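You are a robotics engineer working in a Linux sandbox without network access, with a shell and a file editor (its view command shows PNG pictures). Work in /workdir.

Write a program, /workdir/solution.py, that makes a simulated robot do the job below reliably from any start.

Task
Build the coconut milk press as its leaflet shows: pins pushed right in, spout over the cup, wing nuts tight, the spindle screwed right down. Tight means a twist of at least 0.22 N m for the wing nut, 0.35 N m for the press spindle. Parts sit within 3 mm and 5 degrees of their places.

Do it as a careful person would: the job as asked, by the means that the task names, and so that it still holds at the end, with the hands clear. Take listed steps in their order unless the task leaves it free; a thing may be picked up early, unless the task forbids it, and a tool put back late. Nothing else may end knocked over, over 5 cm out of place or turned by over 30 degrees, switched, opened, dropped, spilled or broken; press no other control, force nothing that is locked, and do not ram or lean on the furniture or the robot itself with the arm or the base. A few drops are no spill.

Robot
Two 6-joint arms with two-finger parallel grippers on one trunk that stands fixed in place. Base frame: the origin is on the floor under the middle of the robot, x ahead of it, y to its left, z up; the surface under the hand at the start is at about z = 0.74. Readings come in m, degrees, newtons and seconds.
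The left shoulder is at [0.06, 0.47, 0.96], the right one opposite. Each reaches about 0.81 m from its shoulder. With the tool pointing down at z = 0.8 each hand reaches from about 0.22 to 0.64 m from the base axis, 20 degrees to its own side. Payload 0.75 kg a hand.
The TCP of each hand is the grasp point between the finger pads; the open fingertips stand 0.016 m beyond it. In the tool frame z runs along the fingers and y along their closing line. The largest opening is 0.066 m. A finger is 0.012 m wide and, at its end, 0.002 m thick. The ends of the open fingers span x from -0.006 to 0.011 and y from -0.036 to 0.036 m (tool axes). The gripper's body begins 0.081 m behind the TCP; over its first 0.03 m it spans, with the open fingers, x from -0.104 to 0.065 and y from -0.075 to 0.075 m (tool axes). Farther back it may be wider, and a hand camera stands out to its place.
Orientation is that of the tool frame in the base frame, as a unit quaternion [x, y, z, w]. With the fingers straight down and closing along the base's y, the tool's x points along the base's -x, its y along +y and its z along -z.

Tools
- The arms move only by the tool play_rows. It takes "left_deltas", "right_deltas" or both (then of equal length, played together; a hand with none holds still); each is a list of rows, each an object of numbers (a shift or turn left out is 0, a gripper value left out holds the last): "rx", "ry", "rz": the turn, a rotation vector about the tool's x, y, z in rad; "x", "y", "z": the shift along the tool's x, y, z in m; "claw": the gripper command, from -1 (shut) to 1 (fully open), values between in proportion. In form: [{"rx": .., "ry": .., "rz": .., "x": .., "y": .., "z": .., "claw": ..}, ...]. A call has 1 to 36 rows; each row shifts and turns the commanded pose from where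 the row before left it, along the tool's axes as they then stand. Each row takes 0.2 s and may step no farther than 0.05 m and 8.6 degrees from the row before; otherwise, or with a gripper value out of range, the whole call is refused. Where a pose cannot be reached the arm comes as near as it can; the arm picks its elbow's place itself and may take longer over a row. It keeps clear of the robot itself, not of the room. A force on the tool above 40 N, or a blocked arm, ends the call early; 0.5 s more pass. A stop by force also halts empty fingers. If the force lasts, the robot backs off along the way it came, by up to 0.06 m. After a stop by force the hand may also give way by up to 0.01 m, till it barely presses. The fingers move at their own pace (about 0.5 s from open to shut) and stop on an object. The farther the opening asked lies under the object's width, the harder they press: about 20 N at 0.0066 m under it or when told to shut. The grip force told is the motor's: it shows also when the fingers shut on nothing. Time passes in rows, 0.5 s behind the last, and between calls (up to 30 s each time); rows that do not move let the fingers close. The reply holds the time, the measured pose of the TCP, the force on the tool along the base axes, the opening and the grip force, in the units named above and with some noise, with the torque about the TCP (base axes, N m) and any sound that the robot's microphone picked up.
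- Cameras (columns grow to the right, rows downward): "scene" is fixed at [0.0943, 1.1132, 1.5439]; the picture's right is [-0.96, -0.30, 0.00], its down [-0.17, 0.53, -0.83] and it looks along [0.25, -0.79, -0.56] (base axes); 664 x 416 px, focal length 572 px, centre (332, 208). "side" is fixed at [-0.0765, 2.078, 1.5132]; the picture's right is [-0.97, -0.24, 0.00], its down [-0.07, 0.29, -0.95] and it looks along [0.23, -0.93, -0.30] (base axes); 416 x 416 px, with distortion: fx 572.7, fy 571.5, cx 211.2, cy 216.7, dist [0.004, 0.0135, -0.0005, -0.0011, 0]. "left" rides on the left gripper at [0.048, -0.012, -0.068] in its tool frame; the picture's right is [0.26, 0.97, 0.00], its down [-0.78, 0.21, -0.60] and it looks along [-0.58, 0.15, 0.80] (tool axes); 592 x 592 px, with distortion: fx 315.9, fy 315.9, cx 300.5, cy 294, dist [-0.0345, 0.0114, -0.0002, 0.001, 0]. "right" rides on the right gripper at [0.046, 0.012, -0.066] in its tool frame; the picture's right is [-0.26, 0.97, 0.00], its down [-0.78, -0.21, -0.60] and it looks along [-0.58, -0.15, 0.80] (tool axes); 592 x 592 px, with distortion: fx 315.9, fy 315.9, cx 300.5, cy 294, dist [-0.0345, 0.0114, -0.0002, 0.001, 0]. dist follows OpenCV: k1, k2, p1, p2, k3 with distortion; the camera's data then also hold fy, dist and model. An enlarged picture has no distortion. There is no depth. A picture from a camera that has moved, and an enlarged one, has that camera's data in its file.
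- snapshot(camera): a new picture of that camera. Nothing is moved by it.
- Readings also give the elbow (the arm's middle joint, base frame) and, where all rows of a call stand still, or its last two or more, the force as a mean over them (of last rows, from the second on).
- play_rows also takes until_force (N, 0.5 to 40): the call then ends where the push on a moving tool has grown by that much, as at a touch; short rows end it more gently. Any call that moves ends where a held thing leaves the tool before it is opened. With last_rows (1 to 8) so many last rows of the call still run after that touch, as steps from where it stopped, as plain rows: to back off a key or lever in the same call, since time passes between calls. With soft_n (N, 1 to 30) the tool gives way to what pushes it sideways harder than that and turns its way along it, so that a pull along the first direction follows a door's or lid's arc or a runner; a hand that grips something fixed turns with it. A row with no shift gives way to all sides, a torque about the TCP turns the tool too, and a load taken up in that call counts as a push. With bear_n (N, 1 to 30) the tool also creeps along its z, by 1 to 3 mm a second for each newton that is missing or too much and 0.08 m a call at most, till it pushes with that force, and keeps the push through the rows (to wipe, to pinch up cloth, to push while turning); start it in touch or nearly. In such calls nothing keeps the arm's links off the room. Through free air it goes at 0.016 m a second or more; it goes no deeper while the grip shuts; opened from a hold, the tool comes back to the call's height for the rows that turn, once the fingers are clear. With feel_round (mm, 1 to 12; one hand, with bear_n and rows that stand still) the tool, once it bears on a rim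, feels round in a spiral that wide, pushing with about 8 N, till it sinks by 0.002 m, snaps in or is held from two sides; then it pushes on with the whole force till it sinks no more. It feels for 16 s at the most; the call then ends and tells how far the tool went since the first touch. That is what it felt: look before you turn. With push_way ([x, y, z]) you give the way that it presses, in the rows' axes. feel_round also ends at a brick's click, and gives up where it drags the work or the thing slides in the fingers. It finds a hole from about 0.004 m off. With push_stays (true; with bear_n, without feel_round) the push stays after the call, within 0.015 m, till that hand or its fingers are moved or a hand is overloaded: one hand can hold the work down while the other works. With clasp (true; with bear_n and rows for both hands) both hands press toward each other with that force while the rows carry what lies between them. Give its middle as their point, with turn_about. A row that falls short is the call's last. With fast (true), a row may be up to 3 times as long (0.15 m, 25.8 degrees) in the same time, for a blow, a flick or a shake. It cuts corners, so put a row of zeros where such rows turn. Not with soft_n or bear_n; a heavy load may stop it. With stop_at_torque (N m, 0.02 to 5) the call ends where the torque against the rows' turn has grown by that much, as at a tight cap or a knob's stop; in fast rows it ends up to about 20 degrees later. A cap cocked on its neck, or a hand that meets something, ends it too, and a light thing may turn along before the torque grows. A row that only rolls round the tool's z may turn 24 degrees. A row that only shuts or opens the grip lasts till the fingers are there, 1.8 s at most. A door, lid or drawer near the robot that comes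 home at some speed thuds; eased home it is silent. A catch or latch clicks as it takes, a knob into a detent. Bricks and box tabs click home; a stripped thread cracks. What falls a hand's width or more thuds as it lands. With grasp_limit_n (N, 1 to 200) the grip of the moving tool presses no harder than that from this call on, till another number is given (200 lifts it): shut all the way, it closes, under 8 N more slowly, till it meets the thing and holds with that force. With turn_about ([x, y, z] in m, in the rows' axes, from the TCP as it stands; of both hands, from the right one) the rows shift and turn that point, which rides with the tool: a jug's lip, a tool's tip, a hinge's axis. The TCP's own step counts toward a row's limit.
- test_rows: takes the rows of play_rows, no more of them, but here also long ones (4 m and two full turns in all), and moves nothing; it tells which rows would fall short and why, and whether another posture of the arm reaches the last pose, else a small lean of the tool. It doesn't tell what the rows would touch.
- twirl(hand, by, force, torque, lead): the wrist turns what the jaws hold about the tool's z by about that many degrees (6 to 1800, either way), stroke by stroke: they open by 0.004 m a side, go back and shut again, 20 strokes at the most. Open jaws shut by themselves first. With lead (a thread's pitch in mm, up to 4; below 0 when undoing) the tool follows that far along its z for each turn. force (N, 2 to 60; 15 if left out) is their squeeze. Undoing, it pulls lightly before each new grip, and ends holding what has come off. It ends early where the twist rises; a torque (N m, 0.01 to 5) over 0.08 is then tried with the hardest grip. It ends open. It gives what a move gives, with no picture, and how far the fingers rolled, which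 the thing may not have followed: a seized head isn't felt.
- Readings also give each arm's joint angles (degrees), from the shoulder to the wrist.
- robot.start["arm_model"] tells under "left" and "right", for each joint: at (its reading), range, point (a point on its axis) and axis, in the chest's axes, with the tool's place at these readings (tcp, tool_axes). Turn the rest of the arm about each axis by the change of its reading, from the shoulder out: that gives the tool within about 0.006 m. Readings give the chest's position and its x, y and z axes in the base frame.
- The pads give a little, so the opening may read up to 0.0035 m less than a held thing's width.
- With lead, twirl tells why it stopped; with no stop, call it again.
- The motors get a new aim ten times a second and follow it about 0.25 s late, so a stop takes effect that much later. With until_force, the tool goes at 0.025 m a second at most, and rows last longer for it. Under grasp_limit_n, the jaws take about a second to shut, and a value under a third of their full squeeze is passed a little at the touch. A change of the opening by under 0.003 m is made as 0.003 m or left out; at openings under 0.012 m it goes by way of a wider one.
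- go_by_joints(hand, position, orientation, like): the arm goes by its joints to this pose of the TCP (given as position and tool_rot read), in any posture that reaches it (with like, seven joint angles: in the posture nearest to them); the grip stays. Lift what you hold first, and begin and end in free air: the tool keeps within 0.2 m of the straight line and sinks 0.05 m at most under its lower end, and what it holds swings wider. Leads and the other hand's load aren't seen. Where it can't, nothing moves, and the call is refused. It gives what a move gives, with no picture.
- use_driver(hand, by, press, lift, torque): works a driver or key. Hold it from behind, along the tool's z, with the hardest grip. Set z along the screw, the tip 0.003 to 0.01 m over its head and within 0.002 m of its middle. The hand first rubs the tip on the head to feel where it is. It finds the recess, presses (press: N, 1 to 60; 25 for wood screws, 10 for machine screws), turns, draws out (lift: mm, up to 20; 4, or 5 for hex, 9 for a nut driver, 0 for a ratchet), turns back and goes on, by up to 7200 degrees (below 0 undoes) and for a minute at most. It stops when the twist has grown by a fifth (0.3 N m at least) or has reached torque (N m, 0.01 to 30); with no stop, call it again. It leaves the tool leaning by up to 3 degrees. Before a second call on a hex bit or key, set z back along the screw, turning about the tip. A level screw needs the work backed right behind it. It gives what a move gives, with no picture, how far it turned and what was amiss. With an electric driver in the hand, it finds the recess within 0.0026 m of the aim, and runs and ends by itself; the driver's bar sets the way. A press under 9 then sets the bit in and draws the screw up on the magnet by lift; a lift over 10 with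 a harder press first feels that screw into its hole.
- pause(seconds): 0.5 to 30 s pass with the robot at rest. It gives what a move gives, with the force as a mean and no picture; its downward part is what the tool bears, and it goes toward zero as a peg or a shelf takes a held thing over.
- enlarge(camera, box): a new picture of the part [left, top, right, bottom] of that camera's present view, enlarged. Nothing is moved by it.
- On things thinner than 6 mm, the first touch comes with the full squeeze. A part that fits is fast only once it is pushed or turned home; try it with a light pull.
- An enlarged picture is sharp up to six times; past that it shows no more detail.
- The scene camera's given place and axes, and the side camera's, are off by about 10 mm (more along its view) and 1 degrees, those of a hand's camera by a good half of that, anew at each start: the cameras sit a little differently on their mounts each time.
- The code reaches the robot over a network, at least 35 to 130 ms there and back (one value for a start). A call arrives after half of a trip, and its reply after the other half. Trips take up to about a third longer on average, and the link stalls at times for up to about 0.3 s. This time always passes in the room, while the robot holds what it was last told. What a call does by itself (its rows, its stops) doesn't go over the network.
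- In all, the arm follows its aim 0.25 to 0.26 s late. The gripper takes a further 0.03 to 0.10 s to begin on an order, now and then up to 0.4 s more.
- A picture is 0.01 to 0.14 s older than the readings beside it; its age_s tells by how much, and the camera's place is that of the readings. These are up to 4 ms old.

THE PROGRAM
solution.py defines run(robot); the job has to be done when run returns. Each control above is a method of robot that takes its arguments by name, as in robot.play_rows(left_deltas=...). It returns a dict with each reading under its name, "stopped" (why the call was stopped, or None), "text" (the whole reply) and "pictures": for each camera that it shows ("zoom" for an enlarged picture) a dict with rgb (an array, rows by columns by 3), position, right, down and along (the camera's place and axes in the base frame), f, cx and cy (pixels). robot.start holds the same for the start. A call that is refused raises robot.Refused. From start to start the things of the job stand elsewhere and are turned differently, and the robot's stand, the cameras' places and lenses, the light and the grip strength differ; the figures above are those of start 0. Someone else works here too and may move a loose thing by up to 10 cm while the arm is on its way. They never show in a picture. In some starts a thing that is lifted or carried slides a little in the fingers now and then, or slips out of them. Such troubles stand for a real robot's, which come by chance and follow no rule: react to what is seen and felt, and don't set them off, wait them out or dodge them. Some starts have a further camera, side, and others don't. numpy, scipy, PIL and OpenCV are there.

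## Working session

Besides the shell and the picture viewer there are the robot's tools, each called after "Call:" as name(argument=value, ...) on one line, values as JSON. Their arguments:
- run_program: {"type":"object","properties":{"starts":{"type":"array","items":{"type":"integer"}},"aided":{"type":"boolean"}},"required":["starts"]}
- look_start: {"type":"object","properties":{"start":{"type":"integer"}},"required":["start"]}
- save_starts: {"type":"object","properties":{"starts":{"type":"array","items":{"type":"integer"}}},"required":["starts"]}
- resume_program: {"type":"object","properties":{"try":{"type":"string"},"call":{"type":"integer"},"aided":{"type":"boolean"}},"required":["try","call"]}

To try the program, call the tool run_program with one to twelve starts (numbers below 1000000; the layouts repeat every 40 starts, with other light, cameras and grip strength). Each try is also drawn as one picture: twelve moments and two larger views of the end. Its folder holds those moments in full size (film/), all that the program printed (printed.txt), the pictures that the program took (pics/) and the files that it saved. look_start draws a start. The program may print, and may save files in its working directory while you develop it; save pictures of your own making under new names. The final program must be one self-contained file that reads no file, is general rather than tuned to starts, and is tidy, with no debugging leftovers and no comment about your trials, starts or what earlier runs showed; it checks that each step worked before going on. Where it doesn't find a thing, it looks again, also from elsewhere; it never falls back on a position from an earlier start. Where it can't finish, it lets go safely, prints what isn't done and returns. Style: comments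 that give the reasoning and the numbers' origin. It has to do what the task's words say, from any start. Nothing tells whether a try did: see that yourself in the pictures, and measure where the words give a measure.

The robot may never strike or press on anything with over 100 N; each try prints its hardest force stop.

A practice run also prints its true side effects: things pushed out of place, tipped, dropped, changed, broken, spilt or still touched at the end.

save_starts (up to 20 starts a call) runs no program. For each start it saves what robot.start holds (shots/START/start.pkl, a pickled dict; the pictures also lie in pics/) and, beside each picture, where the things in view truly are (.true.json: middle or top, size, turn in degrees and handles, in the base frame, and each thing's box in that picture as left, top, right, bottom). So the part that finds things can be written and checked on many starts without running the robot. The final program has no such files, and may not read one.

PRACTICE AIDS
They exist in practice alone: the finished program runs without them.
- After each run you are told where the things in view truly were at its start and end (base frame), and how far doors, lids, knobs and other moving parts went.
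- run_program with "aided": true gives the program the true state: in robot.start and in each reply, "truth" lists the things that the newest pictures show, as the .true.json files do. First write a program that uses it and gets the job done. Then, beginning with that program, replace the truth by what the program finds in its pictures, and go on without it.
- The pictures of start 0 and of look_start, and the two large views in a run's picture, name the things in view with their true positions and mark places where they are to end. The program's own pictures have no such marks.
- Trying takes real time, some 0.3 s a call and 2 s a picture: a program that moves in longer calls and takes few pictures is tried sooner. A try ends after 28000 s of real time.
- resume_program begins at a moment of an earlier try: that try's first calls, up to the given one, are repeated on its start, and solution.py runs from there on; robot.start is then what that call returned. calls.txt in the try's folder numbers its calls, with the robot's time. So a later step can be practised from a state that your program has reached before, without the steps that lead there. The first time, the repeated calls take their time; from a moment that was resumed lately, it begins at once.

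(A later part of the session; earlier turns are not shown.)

```bash
cd /workdir; cat src/30_parts.py src/45_things.py
```

```text
# ---------------------------------------------------------------- the kit and the hand
# All sizes are in mm, measured by fitting these shapes to enlarged pictures of the real things.
# Each part's z points up in the finished press. The press's x points from the cup to the
# pedestal, on whose axis its origin lies.

TABLE = 0.74          # height of the table, from the job's description
BOARD = 8 * MM        # thickness of the two boards that the parts are laid out on
PLATE, CUP_X, RECESS_Z, PAN_FLOOR = 12, -94, 47.3, 13
POST_Y, SOCKET_X, SOCKET_TOP, PIN_Z, SHOULDER_Z, STUD_TOP = 80, 16.3, 47.1, 28.2, 138, 166


def base_shape():
    s = Shape(3)
    s.prism(rectangle(-129.3, 65.3, -101.3, 101.3), 0.7, PLATE - 0.7, edges="")
    corners = rectangle(-127.5, 63.5, -99.5, 99.5)  # axes of the plate's rounded edges
    for a, b in zip(corners, np.roll(corners, -1, 0)):
        for z in (2.5, PLATE - 2.5):
            s.outline([*a, z], [*b, z], 2.5, blur=0.2)
    s.round(52, PLATE, RECESS_Z, edges="b", blur=0.3)
    s.round(52, RECESS_Z, 56, bore=30.5, edges="tTB")
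    s.outline(PLATE * Z, 56 * Z, 52)
    s.round(32, PLATE, 16, shift(CUP_X), bore=29, edges="tT")
    for y in (POST_Y, -POST_Y):
        F = shift(0, y)
        s.prism(square(14.5), PLATE, SOCKET_TOP, F, edges="t")
        s.loop(square(10.3), SOCKET_TOP, F)
        s.prism(rectangle(-SOCKET_X, 20, -14.4, 14.4), PLATE, 41.2, F, edges="bs")
        for x in (-SOCKET_X, 20):
            s.line([x, -14.4, 41.2], [x, 14.4, 41.2], F)
        s.circle(3.4, -SOCKET_X, shift(0, y, PIN_Z) @ ALONG_X)
    return s.finish()


def board_shape(holders):
    s = Shape(3)
    s.prism(rectangle(-150, 150, -125, 125), 0, 8, blur=0.3)
    if holders:
        for y in (85, 25):
            s.prism(square(15), 8, 24, shift(100, y))
            s.loop(square(10), 24, shift(100, y))
        s.round(18, 8, 50, shift(85, -60), bore=8.9, edges="tbsT")
    return s.finish()


def cup_shape():
    s = Shape(2)
    s.round(25, 0, 4, edges="b", blur=0.2)
    s.round(26, 4, 37, bore=25.3, edges="")
    s.round(27, 37, 38, bore=25.45, edges="tT")
    s.circle(23.55, 4)
    for z in range(1, 37, 3):  # the wall widens toward the rim
        s.outline(z * Z, (z + 3) * Z, 25 + 2 * (z + 1) / 38)
    return s.finish()


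def pan_shape():
    s = Shape(3)
    s.round(30, 0, 9, edges="b", blur=0.3)
    s.round(60, 9, PAN_FLOOR, edges="")
    s.round(60, PAN_FLOOR, 30, bore=57, edges="")
    s.outline(9 * Z, 30 * Z, 60)
    for r, z in ((60, 30), (57, 30), (57, PAN_FLOOR), (60, 9)):
        s.circle(r, z, arc=(-167, 167))
    for side in (1, -1):  # the spout's two walls
        s.prism(rectangle(-86, -61, side * 8.3, side * 10.8), 9, 26.8, edges="")
        for y, z in ((10.8, 26.8), (8.3, 26.8), (8.3, PAN_FLOOR), (10.8, 9)):
            s.line([-86, side * y, z], [-61, side * y, z])
        s.line([-86, side * 10.8, 9], [-86, side * 10.8, 26.8])
    s.line([-86, -8.3, PAN_FLOOR], [-86, 8.3, PAN_FLOOR])
    for a in (45, 135, 225, 315):  # the lugs that centre the basket
        s.prism(rectangle(43.6, 50.2, -4.2, 4.2), PAN_FLOOR, 19.5, turn(Z, a * DEG), edges="tb", blur=0.4)
    return s.finish()


def basket_shape():
    s = Shape(2.5)
    s.round(42.5, 0, 65, bore=40.6, edges="tTBbs")
    return s.finish()


def plunger_shape():
    s = Shape(2)
    s.round(39, 0, 7.2, edges="tbs")
    s.round(11, 7.2, 72.7)
    s.circle(10, 74)
    return s.finish()


def post_shape():
    s = Shape(2)
    s.prism(square(6), 0, 3, edges="")
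    s.prism(square(8), 3, SHOULDER_Z)
    s.loop(square(8), 25.5)
    s.round(3.9, SHOULDER_Z, 164.8, edges="bs")
    s.circle(3, STUD_TOP)
    for x in (8, -8):
        s.circle(3.5, x, shift(0, 0, PIN_Z - PLATE) @ ALONG_X, blur=0.4)
    return s.finish()


def pin_shape():
    """The pin's z runs from its eight-sided head to its tip."""
    s = Shape(1)
    s.prism([7.75 * level((k + 0.5) * np.pi / 4)[:2] for k in range(8)], -19.4, 0, blur=0.1)
    s.round(3, 0, 28.2, edges="s")
    s.circle(1.45, 31.2)
    s.corners.append(31.2 * Z)
    return s.finish()


def leaflet_shape():
    """A folded card that stands like a roof; its x points away from the reader."""
    s = Shape(8)
    s.hull([[x, y, z] for y in (-210, 210) for x, z in ((-96, 0), (96, 0), (42, 265))])
    corners = np.array([[-96, -210, 0], [-96, 210, 0], [42, 210, 265], [42, -210, 265]])
    for a, b in zip(corners, np.roll(corners, -1, 0)):
        s.line(a, b, blur=1)
    return s.finish()


def crosshead_shape():
    s = Shape(2.5)
    s.prism(rectangle(-17, 17, -96, 96), 0, 16)
    s.round(16, 16, 26, bore=9.9, edges="tbsT")
    for y in (POST_Y, -POST_Y):
        s.circle(4.6, 16, shift(0, y))
    return s.finish()


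def nut_shape():
    s = Shape(1)
    s.round(9.05, 0, 13.3, bore=4.37, edges="tbsTB")
    wing = np.array([[8.9, 4.8], [18.75, 11.6], [20.85, 21.15], [14.25, 22.95], [8.8, 15.1]])
    for side in (1, -1):
        s.prism(wing * [side, 1], -1.96, 1.96, turn(X, np.pi / 2), edges="tb", blur=0.15)
    return s.finish()


def spindle_shape():
    s = Shape(1.5)
    s.round(7.9, 2, 40.4, edges="s", blur=0.3)
    s.circle(5.4, 0)
    s.corners.append(np.zeros(3))
    s.round(12, 40.4, 86)
    bar = shift(0, 0, 77.1) @ ALONG_Y
    s.round(5, -30.7, 30.7, bar, edges="s")
    for F in (bar, bar @ turn(X, np.pi)):
        s.round(7.9, 32.2, 52.5, F, edges="sb")
        s.circle(5.9, 54.5, F, blur=0.3)
    return s.finish()


def finger_section(depth, width):
    """A finger's x range and y range (mm, tool axes) at this depth behind its tip."""
    inner = width / 2 + 0.1 * depth
    return -1.3 - 0.361 * depth, 8.95 + 0.188 * depth, inner, width / 2 + min(0.9 + 0.478 * depth, 25)


TIP = 16  # the fingertips' z in the tool frame, from the robot's description


@functools.cache
def fingers_shape(width):
    """Both fingers at an opening in whole mm, with the edges that show in their own camera."""
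    s = Shape(1.5)
    for side in (1, -1):
        def corner(i, j, depth):
            section = finger_section(depth, width)
            return [section[i], side * section[j], TIP - depth]

        def window(slope, depth):  # the three-cornered hole, on the inner face
            return [2.5 + slope * (depth - 17.5), side * finger_section(depth, width)[2], TIP - depth]

        for depths in ((0, 50), (50, 82)):
            s.hull([corner(i, j, d) for i in (0, 1) for j in (2, 3) for d in depths])
        s.round(10.7, width / 2 + 6, width / 2 + 25, shift(17, 0, -54) @ turn(X, -side * np.pi / 2), edges="")
        for i, j, depth in ((1, 3, 42), (0, 2, 60), (1, 2, 42), (0, 3, 50)):
            s.line(corner(i, j, 0), corner(i, j, depth))
        s.line(corner(0, 2, 0), corner(1, 2, 0))
        for slope, depth in ((0.19, 42), (-0.361, 60)):
            s.line(window(slope, 17.5), window(slope, depth))
    return s.finish()


def body_shape():
    """The gripper behind its fingers, and the wrist: rail, motor, camera, spare camera's case."""
    s = Shape()
    for x0, x1, y, z0, z1 in ((-25, 25, 75, -105, -81), (-32, 32, 32, -215, -81), (25, 68, 26, -100, -64),
                              (-104, -30, 25, -152, -102)):
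        s.prism(rectangle(x0, x1, -y, y), z0, z1, edges="")
    return s.finish()


@functools.cache
def hand_balls(width):
    """Balls (x, y, z, radius; m) that fill the hand at an opening in whole mm."""
    balls = []
    for depth in (1, 3.5, 6.5, 10, 14, 19, 25, 32, 41, 52, 66, 80):
        x0, x1, inner, outer = finger_section(depth, width)
        r = (outer - inner) / 2
        for x in np.linspace(x0 + r, x1 - r + 7 * (depth > 60), 4 if depth < 12 else 3):
            balls += [[x, side * (inner + r), TIP - depth, r] for side in (1, -1)]
    balls += [[x, y, -94, 15] for x in (-12, 12) for y in np.linspace(-63, 63, 7)]
    balls += [[0, 0, z, 36] for z in (-120, -145, -170, -200)]
    balls += [[54, y, -80, 17] for y in (-12, 12)] + [[35, 0, -95, 13]]
    balls += [[-78, 0, -127, 31], [-48, 0, -130, 24]]
    return np.array(balls) * MM


def part_balls(shape, most=110):
    """Balls that stand for a carried part."""
    balls = np.column_stack([shape.points, np.abs(shape.radii)])
    wide = balls[:, 3] > 12.5 * MM  # one ball would bulge far past the ends of a wide round piece
    rings = [np.array([*p + r * level(a), 0]) for *p, r in balls[wide] for a in np.arange(12) * np.pi / 6]
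    balls = np.unique(np.vstack([balls[~wide], *rings]).round(4), axis=0)
    chosen, far = [0], norm(balls - balls[0], axis=1)
    while len(chosen) < most and far.max() > 2 * MM:
        chosen.append(far.argmax())
        far = np.minimum(far, norm(balls - balls[chosen[-1]], axis=1))
    return balls[chosen]


def box_shape(x0, x1, y0, y1, z0, z1):
    s = Shape()
    s.prism(rectangle(x0, x1, y0, y1), z0, z1, edges="")
    return s.finish()


BODY = body_shape()
LINK = box_shape(-30, 30, -35, 35, 0, 300)


# ---------------------------------------------------------------- kinds of things, and things

PAD_X = 3.8  # the middle of a fingertip along the tool's x, mm


class Bite:
    """A way to hold a part: the tool's pose G in the part's frame, the point between the pads,
    the part's width there and the opening to come with (mm), and a penalty for weak holds."""

    def __init__(self, G, centre, width, opening, penalty):
        self.G, self.centre, self.width, self.opening, self.penalty = G, centre, width, opening, penalty


class Kind:
    """A sort of thing. It looks the same after each of so many turns about its z; weight is the
    height of its centre of mass (mm), squeeze the limit of the grip on it (N). One that 'stands'
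    is upright unless it has fallen. The points 'paint' (mm) lie in its part of that colour. Bright
    steel mirrors the table and shows only some of its edges: that share is its clarity. play is
    how loosely it sits in the press (mm, degrees)."""

    def __init__(self, name, shape, turns=1, weight=0, count=1, stands=True, squeeze=200, colour=None, paint=(),
                 clarity=1.0, play=(0.8, 0.5)):
        self.name, self.shape, self.count, self.stands, self.squeeze = name, shape, count, stands, squeeze
        self.colour, self.paint, self.clarity, self.play = colour, np.array(paint) * MM, clarity, play
        self.weight = weight * MM * Z
        self.symmetries = np.array([turn(Z, 2 * np.pi * k / turns) for k in range(turns)])
        self.balls = part_balls(shape) if len(shape.points) else None
        self.bites = []

    def bite(self, centre, closing, width, depth, room=6, penalty=0.0):
        """Allow all directions of the fingers round a closing line that let them come straight in,
        with so much room at each side, till their tips are 'depth' past the centre."""
        centre, closing = np.array(centre) * MM, unit(closing)
        opening = int(min(width + 2 * room, WIDEST / MM))
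        first = unit(cross(closing, X)) if abs(closing[2]) > 0.9 else -Z
        for a, side in itertools.product(np.arange(0, 360, 10) * DEG, (1, -1)):
            G = frame(rot(closing * a) @ first, side * closing, centre) @ shift(-PAD_X * MM, 0, (depth - TIP) * MM)
            way_in = np.array([G @ shift(z=-back * MM) for back in (0, 6, 12, 20, 30)])
            coming = placed(way_in, hand_balls(opening)).reshape(-1, 4)
            shut = placed(G, hand_balls(int(np.ceil(width))))
            gaps = [(self.shape.gap(balls[:, :3]) - balls[:, 3]).min() for balls in (coming, shut)]
            lenses = self.shape.gap(carry(G, np.array([[47, y, -67] for y in (-12, 12)]) * MM)).min()
            if gaps[0] > 2.5 * MM and gaps[1] > -1.2 * MM and lenses > 32 * MM:  # nearer things blind the camera
                self.bites.append(Bite(G, centre, width, opening, penalty))
        return self

    def rests(self):
        """The poses in which it stays on a level top at z = 0, upright first if that is one."""
        hull, rests = ConvexHull(self.shape.corners), []
        for plane in sorted(hull.equations, key=lambda p: p[2]):
            down = plane[:3]
            foot = self.weight - (down @ self.weight + plane[3]) * down
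            stands = (hull.equations @ [*foot, 1]).max() < 0.02 * MM
            if stands and all((self.symmetries[:, :3, :3] @ -R[2, :3] @ down).max() < np.cos(12 * DEG) for R in rests):
                R = swing(down, -Z) if down[2] < 0.999 else rot(np.pi * X)
                rests.append(pose(R, -R @ foot))
        return rests


ROUND = 24  # a round part is tried at so many turns

BASE = Kind("base", base_shape())
for _a in np.arange(0, 360, 30) * DEG:
    BASE.bite(41.2 * level(_a) + 53 * Z, level(_a), 21.5, 3)
for _y in (POST_Y, -POST_Y):
    BASE.bite((1.85, _y, 34), X, 36.3, 7)
BOARD_PAINT = [(x, y, 8) for x in range(-135, 136, 45) for y in range(-110, 111, 44)]
FRAME_BOARD = Kind("frame board", board_shape(True), colour="wood", paint=BOARD_PAINT)
BASKET_BOARD = Kind("basket board", board_shape(False), 2, colour="wood", paint=BOARD_PAINT)
LEAFLET = Kind("leaflet", leaflet_shape())
# The cup is thin plastic, so it gets less than half of the full squeeze.
CUP = Kind("cup", cup_shape(), ROUND, 15, squeeze=8).bite((0, 0, 26), Y, 53, 9)
PAN = Kind("pan", pan_shape(), 1, 12, play=(0.6, (0.4, 0.4, 2)))
for _a in np.arange(-150, 151, 15) * DEG:
    PAN.bite(58.5 * level(_a) + 24 * Z, level(_a), 3, 7, room=5)
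BASKET = Kind("basket", basket_shape(), ROUND, 32).bite((0, 41.5, 54), Y, 2, 10, room=8)
PLUNGER = Kind("plunger", plunger_shape(), ROUND, 20).bite((0, 0, 60), Y, 22, 10)
POST = Kind("post", post_shape(), 2, 75, 2, clarity=0.9, play=((1, 1, 0.4), (1, 1, 1.5)))
for _closing in (X, Y):  # the lower the hold, the less a knock on the foot swings the post
    POST.bite((0, 0, 85), _closing, 16, 9).bite((0, 0, 115), _closing, 16, 9, penalty=0.4)
PIN = Kind("pin", pin_shape(), 8, -6, 2, False, colour="brass", paint=[(0, 0, z) for z in (-16, -12, -8, -4)])
PIN.bite((0, 0, -13), Y, 14.3, 3)
CROSSHEAD = Kind("crosshead", crosshead_shape(), 2, 9, colour="red",
                 paint=[(x, y, 12) for x in (-8, 8) for y in (-90, -65, -40, 40, 65, 90)], play=((2, 2, 0.5), (0.3, 0.3, 1.2)))
CROSSHEAD.bite((0, 0, 9), X, 34, 5)
NUT = Kind("wing nut", nut_shape(), 2, 9, 2, False, colour="brass",
           paint=[(s * x, s * y, z) for s in (1, -1) for x, y, z in ((14, 0, 15), (6.5, 0, 6), (0, 6.5, 6))])
NUT.bite((0, 0, 7.5), Y, 17.8, 4, room=5).bite((0, 0, 19), X, 41.5, 4)
SPINDLE = Kind("spindle", spindle_shape(), 2, 58, stands=False, clarity=0.78, colour="black",
               paint=[(0, s * y, 77) for s in (1, -1) for y in (37, 42, 47)])
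SPINDLE.bite((0, 0, 50), Y, 24, 6).bite((0, 0, 60), X, 24, 8)
FIXTURES = (FRAME_BOARD, BASKET_BOARD, LEAFLET)
PARTS = (PAN, CROSSHEAD, POST, BASKET, PLUNGER, CUP, SPINDLE, PIN, NUT)
# The level tops that parts can lie on: two corners and the height.
TOPS = {kind: (np.array([-0.15, -0.125]), np.array([0.15, 0.125]), BOARD) for kind in (FRAME_BOARD, BASKET_BOARD)}
TOPS[BASE] = np.array([-0.129, -0.101]), np.array([0.065, 0.101]), PLATE * MM
# Where parts may stand in the frame board's holders.
HOLDERS = {POST: [[shift(100 * MM, y * MM, BOARD)] for y in (85, 25)],
           SPINDLE: [[shift(85 * MM, -60 * MM, 9.6 * MM) @ turn(Z, a * DEG) for a in range(0, 180, 12)]]}


class Thing:
    """A thing in the room. Its pose 'local' is relative to its anchor: the arm that holds it, the
    thing that it sits in, or none."""

    def __init__(self, kind, T):
        self.kind, self.shape, self.name = kind, kind.shape, kind.name
        self.anchor, self.local = None, T
        self.seat = None  # the name of its place in the press, once it is there

    @property
    def T(self):
        return self.local if self.anchor is None else self.anchor.T @ self.local

    @T.setter
    def T(self, T):
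        self.local = T if self.anchor is None else inv(self.anchor.T) @ T

    @property
    def middle(self):
        return carry(self.T, self.shape.middle)

    def attach(self, anchor):
        T = self.T
        self.anchor = anchor
        self.T = T


class Lost(Trouble):
    """A thing isn't where it was thought to be."""

    def __init__(self, thing):
        super().__init__(f"the {thing.name} isn't where it was seen")
        self.thing = thing


def obstacle(name, *box):
    """A box (mm, base frame) to keep out of."""
    return Thing(Kind(name, box_shape(*box)), np.eye(4))
```

```bash
cd /workdir; cat src/40_arm.py src/50_rig.py
```

```text
# ---------------------------------------------------------------- the arms
# Lengths and limits are those of robot.start["arm_model"]; its third joint is locked.

UPPER, ELBOW_SET, FORE, HAND = np.hypot(0.3, 0.06), np.arctan2(0.06, 0.3), 0.3, 0.1997
LOWEST = np.array([-175, -104, 2, -175, -105, -175]) * DEG
HIGHEST = np.array([175, 70, 178, 175, 126, 175]) * DEG
WIDEST = 0.066
# Friction, from hysteresis loops of these arms: degrees by which each joint trails its command,
# the same for each N m of its load, and degrees by which it hangs low for each N m.
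LAG = np.array([0.23, 0.0, 0.0, 0.06, 0.06, 0.1])
LAG_BY_LOAD = np.array([0, 0.1, 0.105, 0, 0, 0])
DROOP = np.array([0, 0.165, 0.15, 0.5, 0.5, 0])
STIFFNESS = np.array([75, 265, 227, 32, 45, 10])  # N m / rad


def spin(a, i, j):
    """Rotation matrices that turn axis i toward axis j by the angles a."""
    R = np.zeros(np.shape(a) + (3, 3))
    R[..., 3 - i - j, 3 - i - j] = 1
    R[..., i, i] = R[..., j, j] = np.cos(a)
    R[..., j, i] = np.sin(a)
    R[..., i, j] = -R[..., j, i]
    return R


class Chain:
    """An arm at the joint angles q (one set or many): tool pose T, joint axes and points on them."""

    def __init__(self, shoulder, q):
        q = np.moveaxis(np.asarray(q, float), -1, 0)
        waist = spin(q[0], 0, 1)
        fore = waist @ spin(q[1] + q[2], 2, 0)
        rolled = fore @ spin(q[3], 0, 1)
        R = rolled @ spin(q[4], 2, 0) @ spin(q[5], 0, 1)
        self.elbow = shoulder + UPPER * (waist @ spin(q[1] + ELBOW_SET, 2, 0))[..., 2]
        self.wrist = self.elbow + FORE * fore[..., 2]
        self.T = np.zeros(R.shape[:-2] + (4, 4))
        self.T[..., :3, :3], self.T[..., :3, 3], self.T[..., 3, 3] = R, self.wrist + HAND * R[..., 2], 1
        self.axes = np.stack([waist[..., 2], waist[..., 1], waist[..., 1], fore[..., 2], rolled[..., 1], R[..., 2]], -2)
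        self.shoulder = shoulder + 0 * self.elbow
        self.points = np.stack([self.shoulder] * 2 + [self.elbow] + [self.wrist] * 3, -2)

    def jacobian(self, point):
        return np.vstack([cross(self.axes, point - self.points).T, self.axes.T])

    def load(self):
        """Gravity's torque on each joint (N m), from rough masses; it only scales fitted terms."""
        masses = ((0.8, (self.shoulder + self.elbow) / 2, 2), (0.75, (self.elbow + self.wrist) / 2, 4),
                  (0.85, self.wrist + 0.075 * self.axes[..., 5, :], 6))
        return sum(9.81 * m * (cross(c[..., None, :] - self.points, -Z) * self.axes).sum(-1) * (np.arange(6) < n)
                   for m, c, n in masses)

    def balls(self):
        """Balls that fill the upper arm and the forearm."""
        t = np.linspace(0, 1, 7)[:, None]
        links = [a[..., None, :] * (1 - t) + b[..., None, :] * t
                 for a, b in ((self.shoulder, self.elbow), (self.elbow, self.wrist))]
        centres = np.concatenate([links[0][..., 3:6, :], links[1]], -2)
        return np.concatenate([centres, np.full(centres.shape[:-1] + (1,), 0.042)], -1)


def joints_for(shoulder, T):
    """Joint angles for tool poses, NaN out of reach. The wrist is always bent the same way, so that
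    no move has to pass through a straight wrist."""
    w = T[..., :3, 3] - HAND * T[..., :3, 2] - shoulder
    with np.errstate(invalid="ignore"):
        bend = np.arccos(((w * w).sum(-1) - UPPER ** 2 - FORE ** 2) / (2 * UPPER * FORE))
    waist = np.arctan2(w[..., 1], w[..., 0])
    lean = (np.arctan2(np.hypot(w[..., 0], w[..., 1]), w[..., 2])
            - np.arctan2(FORE * np.sin(bend), UPPER + FORE * np.cos(bend)))
    M = np.swapaxes(spin(waist, 0, 1) @ spin(lean + bend, 2, 0), -1, -2) @ T[..., :3, :3]
    return np.stack([waist, lean - ELBOW_SET, bend + ELBOW_SET, np.arctan2(M[..., 1, 2], M[..., 0, 2]),
                     np.arccos(np.clip(M[..., 2, 2], -1, 1)), np.arctan2(M[..., 2, 1], -M[..., 2, 0])], -1)


def strain(q):
    """How awkward a posture is: 0 when easy, infinite when out of bounds. Near a stretched elbow
    or a straight wrist a small move of the tool takes a large one of the joints."""
    def nearing(room, hard, soft):
        with np.errstate(invalid="ignore"):
            return np.where(room > hard * DEG, np.clip((soft * DEG - room) / ((soft - hard) * DEG), 0, 1) ** 2, np.inf)

    # Seen from the wrist, the case on the gripper's back stands 47 degrees off the tool's axis.
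    case_to_forearm = np.arccos(-0.731 * np.sin(q[..., 4]) * np.cos(q[..., 5]) - 0.682 * np.cos(q[..., 4]))
    return (nearing(np.minimum(q - LOWEST, HIGHEST - q).min(-1), 3, 16) + 2 * nearing(q[..., 2] - ELBOW_SET, 14, 50)
            + 2 * nearing(q[..., 4], 8, 32) + nearing(case_to_forearm, 36, 50))


def told_place(picture):
    """A camera's pose as the robot tells it."""
    axes = np.column_stack([picture[k] for k in ("right", "down", "along")])
    return pose(rot(cv2.Rodrigues(axes)[0]), picture["position"])


class Trouble(Exception):
    """A step went wrong; the text says what was seen or felt."""


class Arm:
    """One arm: what its motors read, where it truly is, and how to get it somewhere exactly.

    Callers deal in true poses. The motors' readings q differ from the true joint angles by
    offsets and sag, which are calibrated from pictures. The command (aim) in turn has to lead the
    readings by each joint's friction, and by a remainder (trim) that is learnt along the way.
    """

    def __init__(self, rig, name):
        self.rig, self.name = rig, name
        self.side = 1 if name == "left" else -1
        self.shoulder = np.array([0.06, 0.47 * self.side, 0.96])
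        self.offsets, self.sag = np.zeros(6), np.zeros(6)
        self.trim, self.sense = np.zeros(6), np.zeros(6)
        self.adrift = True  # its command isn't known exactly
        self.held = self.bite = self.tried = None  # what it holds and how; the kind and bite last tried
        start = rig.robot.start
        self.read(start)
        self.aim = self.q.copy()
        self.lens = start["pictures"][name]
        self.told_mount = self.mount = self.first_mount = inv(self.T) @ told_place(self.lens)

    def read(self, reply):
        a = np.array(reply[f"{self.name}_joint angles"])[[0, 1, 3, 4, 5, 6]] * DEG
        q = a * [-self.side, 1, 1, -self.side, 1, -self.side]
        # The angles come rounded to 0.1 degrees; the position is finer and makes up for that.
        chain = Chain(self.shoulder, q)
        J = chain.jacobian(chain.T[:3, 3])[:3]
        self.q = q + J.T @ np.linalg.solve(J @ J.T + 0.01 * np.eye(3), reply[f"{self.name}_position"] - chain.T[:3, 3])
        self.force = np.array(reply.get(f"{self.name}_mean force", reply[f"{self.name}_contact_force"]))
        self.moment = np.array(reply[f"{self.name}_moment"])
        self.width = reply[f"{self.name}_grip_width"]

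    def errors(self, q):
        return self.offsets + self.sag * Chain(self.shoulder, q).load()

    def chain(self, q=None):
        q = self.q if q is None else q
        return Chain(self.shoulder, q + self.errors(q))

    @property
    def T(self):
        return self.chain().T

    @property
    def opening(self):
        """The grip's width in whole mm."""
        return int(np.clip(round(self.width / MM), 0, WIDEST / MM))

    def posture(self, T, rough=False):
        """Readings that would put the tool at these true poses."""
        q = joints_for(self.shoulder, np.asarray(T))
        return q - (self.offsets if rough else self.errors(q - self.offsets))

    def balls(self, q=None, opening=None):
        """Balls that fill the arm, the hand and what it holds, in one posture or many."""
        chain = self.chain(q)
        balls = [chain.balls(), placed(chain.T, hand_balls(self.opening if opening is None else opening))]
        if self.held:
            balls.append(placed(chain.T @ self.held.local, self.held.kind.balls))
        return np.concatenate(balls, -2)

    def blinds(self, q=None):
        """The solids of the arm, as they stand in a camera's way: the fingers first."""
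        chain = self.chain(q)
        links = ((chain.shoulder, chain.elbow), (chain.elbow, chain.wrist))
        return ([(fingers_shape(self.opening), chain.T, 0.7 * MM), (BODY, chain.T, 0)]
                + [(LINK, frame(b - a, chain.axes[1], a), 0) for a, b in links])

    def rows(self, aims):
        """Rows through these commands, split where a step is too long for one row."""
        rows = []
        for aim in aims:
            for n in range(1, 200):
                T = Chain(self.shoulder, np.linspace(self.aim, aim, n + 1)).T
                steps = [np.r_[D[:3, 3], rotvec(D)] for D in (inv(a) @ b for a, b in zip(T, T[1:]))]
                if all(norm(s[:3]) < 0.049 and norm(s[3:]) < 8.5 * DEG for s in steps):
                    break
            rows += [dict(zip(("x", "y", "z", "rx", "ry", "rz"), map(float, s))) for s in steps]
            self.aim = aim
        return rows

    def roll(self, to, step=23 * DEG):
        """Rows that turn the last joint alone; those may be three times as long as others."""
        by, n = to - self.aim[5], int(abs(to - self.aim[5]) / step) + 1
        self.aim = np.r_[self.aim[:5], to]
        return [{"rz": float(by / n)}] * n

    def play(self, rows, **options):
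        for i in range(0, len(rows), 36):
            reply = self.rig.call("play_rows", **{f"{self.name}_deltas": rows[i:i + 36]}, **options)
            if reply["stopped"]:
                self.aim, self.sense, self.adrift = self.q.copy(), np.zeros(6), True
                raise Trouble(f"the {self.name} arm stopped: {reply['stopped']}")

    def take_aim(self):
        """In free air, tell the arm a command outright, so that its command is known again."""
        aim = self.lead(self.q[None])[0]
        T = Chain(self.shoulder, aim).T
        v = rotvec(T)
        self.rig.call("go_by_joints", hand=self.name, position=T[:3, 3].tolist(),
                      orientation=[*(unit(v) * np.sin(norm(v) / 2)).tolist(), float(np.cos(norm(v) / 2))])
        self.aim, self.adrift = aim, False

    def lead(self, path, share=0.8):
        """Commands that draw the joints along a path of readings. A little less than the whole
        friction is allowed for: falling short is easier to mend than overshooting."""
        load = Chain(self.shoulder, path).load()
        aims, before = [], self.q
        for q, lag, droop in zip(path, (LAG + LAG_BY_LOAD * np.abs(load)) * DEG, DROOP * load * DEG):
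            self.sense = np.clip(self.sense + (q - before) / (0.05 * DEG), -1, 1)
            aims.append(q + self.trim - droop + share * self.sense * lag)
            before = q
        return aims

    def paced(self, path, step):
        """Points on a finely given path of readings, at most so far apart, easing in and out."""
        if not np.isfinite(path).all() or (path < LOWEST).any() or (path > HIGHEST).any():
            raise Trouble(f"a move is out of the {self.name} arm's reach")
        T = Chain(self.shoulder, path).T
        turns = np.arccos(np.clip((np.einsum("nij,nij->n", T[1:, :3, :3], T[:-1, :3, :3]) - 1) / 2, -1, 1))
        effort = np.max([norm(np.diff(T[:, :3, 3], axis=0), axis=1) / step, turns / (7.5 * DEG),
                         np.abs(np.diff(path, axis=0)).max(1) / (12 * DEG)], 0)
        along = np.r_[0, np.cumsum(effort + 1e-9)]
        n = int(np.ceil(along[-1] + (along[-1] > 1.5)))
        pace = np.minimum(np.minimum(np.arange(n), np.arange(n)[::-1]) + 0.5, 1)
        marks = np.cumsum(pace) / pace.sum() * along[-1]
        return np.column_stack([np.interp(marks, along, q) for q in path.T])

    def run(self, *paths, step=0.035):
        """Go along finely given paths of readings, slowing down between them."""
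        self.play(self.rows(self.lead(np.vstack([self.paced(path, step) for path in paths]))))

    def line(self, T, step=0.02, about=(0, 0, 0)):
        """Move straight to a true pose; the tool's point 'about' keeps to the line."""
        A, B = self.T @ shift(*about), T @ shift(*about)
        way = change(A, B)
        n = int(norm(way[:3]) / 0.005 + norm(way[3:]) / (3 * DEG)) + 1
        poses = [nudged(A, way * k / n) @ shift(*-np.array(about)) for k in range(n + 1)]
        self.run(np.unwrap(self.posture(poses), axis=0), step=step)

    def trace(self, poses, **options):
        """One row for each of these true poses."""
        path = np.unwrap(self.posture(poses), axis=0)
        if not np.isfinite(path).all():
            raise Trouble(f"a move is out of the {self.name} arm's reach")
        self.play(self.rows(self.lead(path)), **options)

    def press(self, poses, forces, about=(0, 0, 0), **options):
        """One row for each of these true poses, with the tool's point 'about' pushing with a force.
        The joints differ tenfold in stiffness, so each is led by just what its share of the load bends it."""
        path = np.unwrap(self.posture(poses), axis=0)
        if not np.isfinite(path).all():
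            raise Trouble(f"a move is out of the {self.name} arm's reach")
        bends = [force @ self.chain(q).jacobian(carry(T, about))[:3] / STIFFNESS for q, T, force in zip(path, poses, forces)]
        self.play(self.rows(np.array(self.lead(path)) + bends), **options)

    def relax(self):
        """Take the push off what the tool is touching: command it to where it is."""
        self.sense = np.zeros(6)
        self.play(self.rows(self.lead(self.q[None])))

    def settle(self, T, about=(0, 0, 0), within=0.6 * MM, slack=None, tries=8):
        """In free air, creep on till the tool's point 'about' is where T puts it. An error along
        the direction 'slack' counts little. Gives the error that is left."""
        goal = self.posture(T)
        for k in range(tries + 1):
            miss = change(self.T, T, about)
            if slack is not None:
                miss[:3] -= 0.7 * slack * (miss[:3] @ slack)
            left = max(norm(miss[:3]), 0.05 * norm(miss[3:]))
            if left < within * (1 + k / tries) or k == tries or not np.isfinite(goal).all():
                return left
            error, sense = goal - self.q, self.sense
            self.trim += 0.6 * np.clip(error * (error * sense > 0), -DEG, DEG)
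            aim = self.lead(goal[None])[0]
            # The robot passes over very small changes of a command; a little roll makes it attend.
            roll = np.eye(6)[5] * 2 * DEG
            self.play(self.rows([aim + roll, aim - roll, aim]))

    def grip(self, width, **options):
        self.play([{"claw": float(np.clip(2 * width / WIDEST - 1, -1, 1))}], **options)


# ---------------------------------------------------------------- both arms in the room

MARGIN = 0.025  # room kept on the way; the arm cuts corners by less than that


class Rig:
    """Both arms, the things that they know of, and safe ways between those."""

    def __init__(self, robot):
        self.robot = robot
        self.arms = [Arm(self, name) for name in HANDS]
        self.things = [obstacle("robot's platform", -500, 175, -800, 800, 0, 840)]

    def call(self, method, **arguments):
        try:
            reply = getattr(self.robot, method)(**arguments)
        except self.robot.Refused as refusal:
            raise Trouble(f"{method} was refused: {refusal}") from None
        if method != "enlarge":
            for arm in self.arms:
                arm.read(reply)
        return reply

    def other(self, arm):
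        return self.arms[arm is self.arms[0]]

    def standing(self, skip=()):
        return [t for t in self.things if t not in skip and t.anchor not in self.arms]

    def top(self, points, inset=0.0):
        """Height of the level top under each point: the table's, a board's or the base plate's."""
        points = np.asarray(points)
        heights = np.full(points.shape[:-1], TABLE)
        for thing in self.things:
            if thing.kind in TOPS:
                low, high, height = TOPS[thing.kind]
                local = carry(inv(thing.T), points)[..., :2]
                heights[((local > low + inset) & (local < high - inset)).all(-1)] = TABLE + height
        return heights

    def room(self, balls, skip=(), arm=None):
        """The least gap, 40 mm at most, that each set of balls leaves to the table, to the standing
        things and, if an arm is named, to that arm."""
        centres, radii = balls[..., :3].reshape(-1, 3), balls[..., 3].ravel()
        gap = np.minimum(centres[:, 2] - TABLE, radii + 0.04)
        for thing in self.standing(skip):
            T = thing.T
            corners = carry(T, thing.shape.corners)
            near = np.flatnonzero(centres[:, 2] - gap < corners[:, 2].max())
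            outside = np.maximum(corners.min(0) - centres[near], centres[near] - corners.max(0)).max(1)
            near = near[outside < gap[near]]
            if len(near):
                gap[near] = np.minimum(gap[near], thing.shape.gap((centres[near] - T[:3, 3]) @ T[:3, :3]))
        if arm:
            others = arm.balls()
            others = others[others[:, 3] > 0.008]
            others = np.vstack([others, [*arm.T[:3, 3], 0.02 + arm.width / 2]])
            # The robot keeps its arms farther apart than they need to be.
            gap = np.minimum(gap, (cdist(centres, others[:, :3]) - others[:, 3]).min(1) - 0.015)
        return (gap - radii).reshape(balls.shape[:-1]).min(-1)

    def route(self, arm, goal, margin=MARGIN):
        """Corners of a way, straight in the joints, on which the arm keeps a margin."""
        start, other = arm.q, self.other(arm)
        ends = arm.chain(np.array([start, goal])).T[:, :3, 3]
        end_room = self.room(arm.balls(np.array([start, goal])), arm=other)
        if end_room[1] < 0:
            return None

        def raised(q):
            """Fifteen stops near a posture: above it, nearer the shoulder, and back along the tool."""
            T = arm.chain(q).T
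            inward = unit((arm.shoulder - T[:3, 3]) * [1, 1, 0])
            ways = [up * Z + back * inward for up in (0.04, 0.09, 0.15, 0.24) for back in (0, 0.05, 0.12)]
            return arm.posture([moved(T, way) for way in ways + [-back * T[:3, 2] for back in (0.04, 0.08, 0.13)]])

        stops = np.vstack([start, goal, raised(start), raised(goal), raised((start + goal) / 2), self.rest(arm)])
        good = np.flatnonzero(np.isfinite(strain(stops[2:]))) + 2
        firsts, lasts = good[good < 17], good[(good >= 17) & (good < 32)]
        ways = [(0, 1)] + [(0, i, 1) for i in good] + [(0, i, j, 1) for i in good for j in good if i < 17 <= j or j < 32 <= i and j >= 17]
        ways += [(0, i, len(stops) - 1, j, 1) for i in firsts for j in lasts]

        @functools.cache
        def length(i, j):
            return np.abs((stops[i] - stops[j]) * [0.5, 0.5, 0.4, 0.2, 0.2, 0.12]).sum() + 0.05

        @functools.cache
        def free(i, j):
            path = np.linspace(stops[i], stops[j], int(length(i, j) / 0.025) + 2)
            far = norm(arm.chain(path).T[:, None, :3, 3] - ends, axis=2)
            # The margin tapers off toward ends that lie nearer than that to something.
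            need = np.minimum(margin, (end_room - 2 * MM + 0.15 * far).min(1))
            return np.isfinite(strain(path[1:-1])[far[1:-1, 0] > 0.05]).all() and (self.room(arm.balls(path), arm=other) >= need).all()

        for way in sorted(ways, key=lambda way: sum(map(length, way, way[1:]))):
            if all(map(free, way, way[1:])):
                return stops[list(way)]
        return None

    def rest(self, arm):
        """The posture in which an arm is out of the other's way: high up on its own side."""
        return arm.posture(frame(-Z + 0.3 * X, Y, (0.33, 0.47 * arm.side, 1.1)))

    def travel(self, arm, goal, make_way=True):
        if arm.adrift:
            arm.take_aim()
        corners, step = self.route(arm, goal), 0.035
        if corners is None and make_way:
            self.park(self.other(arm))
            corners = self.route(arm, goal)
        if corners is None:  # slower, it cuts corners less
            corners, step = self.route(arm, goal, MARGIN / 3), 0.012
        if corners is None:
            raise Trouble(f"the {arm.name} arm has no free way")
        arm.run(*(np.linspace(a, b, 30) for a, b in zip(corners, corners[1:])), step=step)

    def park(self, arm):
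        if np.abs(arm.q - self.rest(arm)).max() > 5 * DEG:
            self.travel(arm, self.rest(arm), make_way=False)
```

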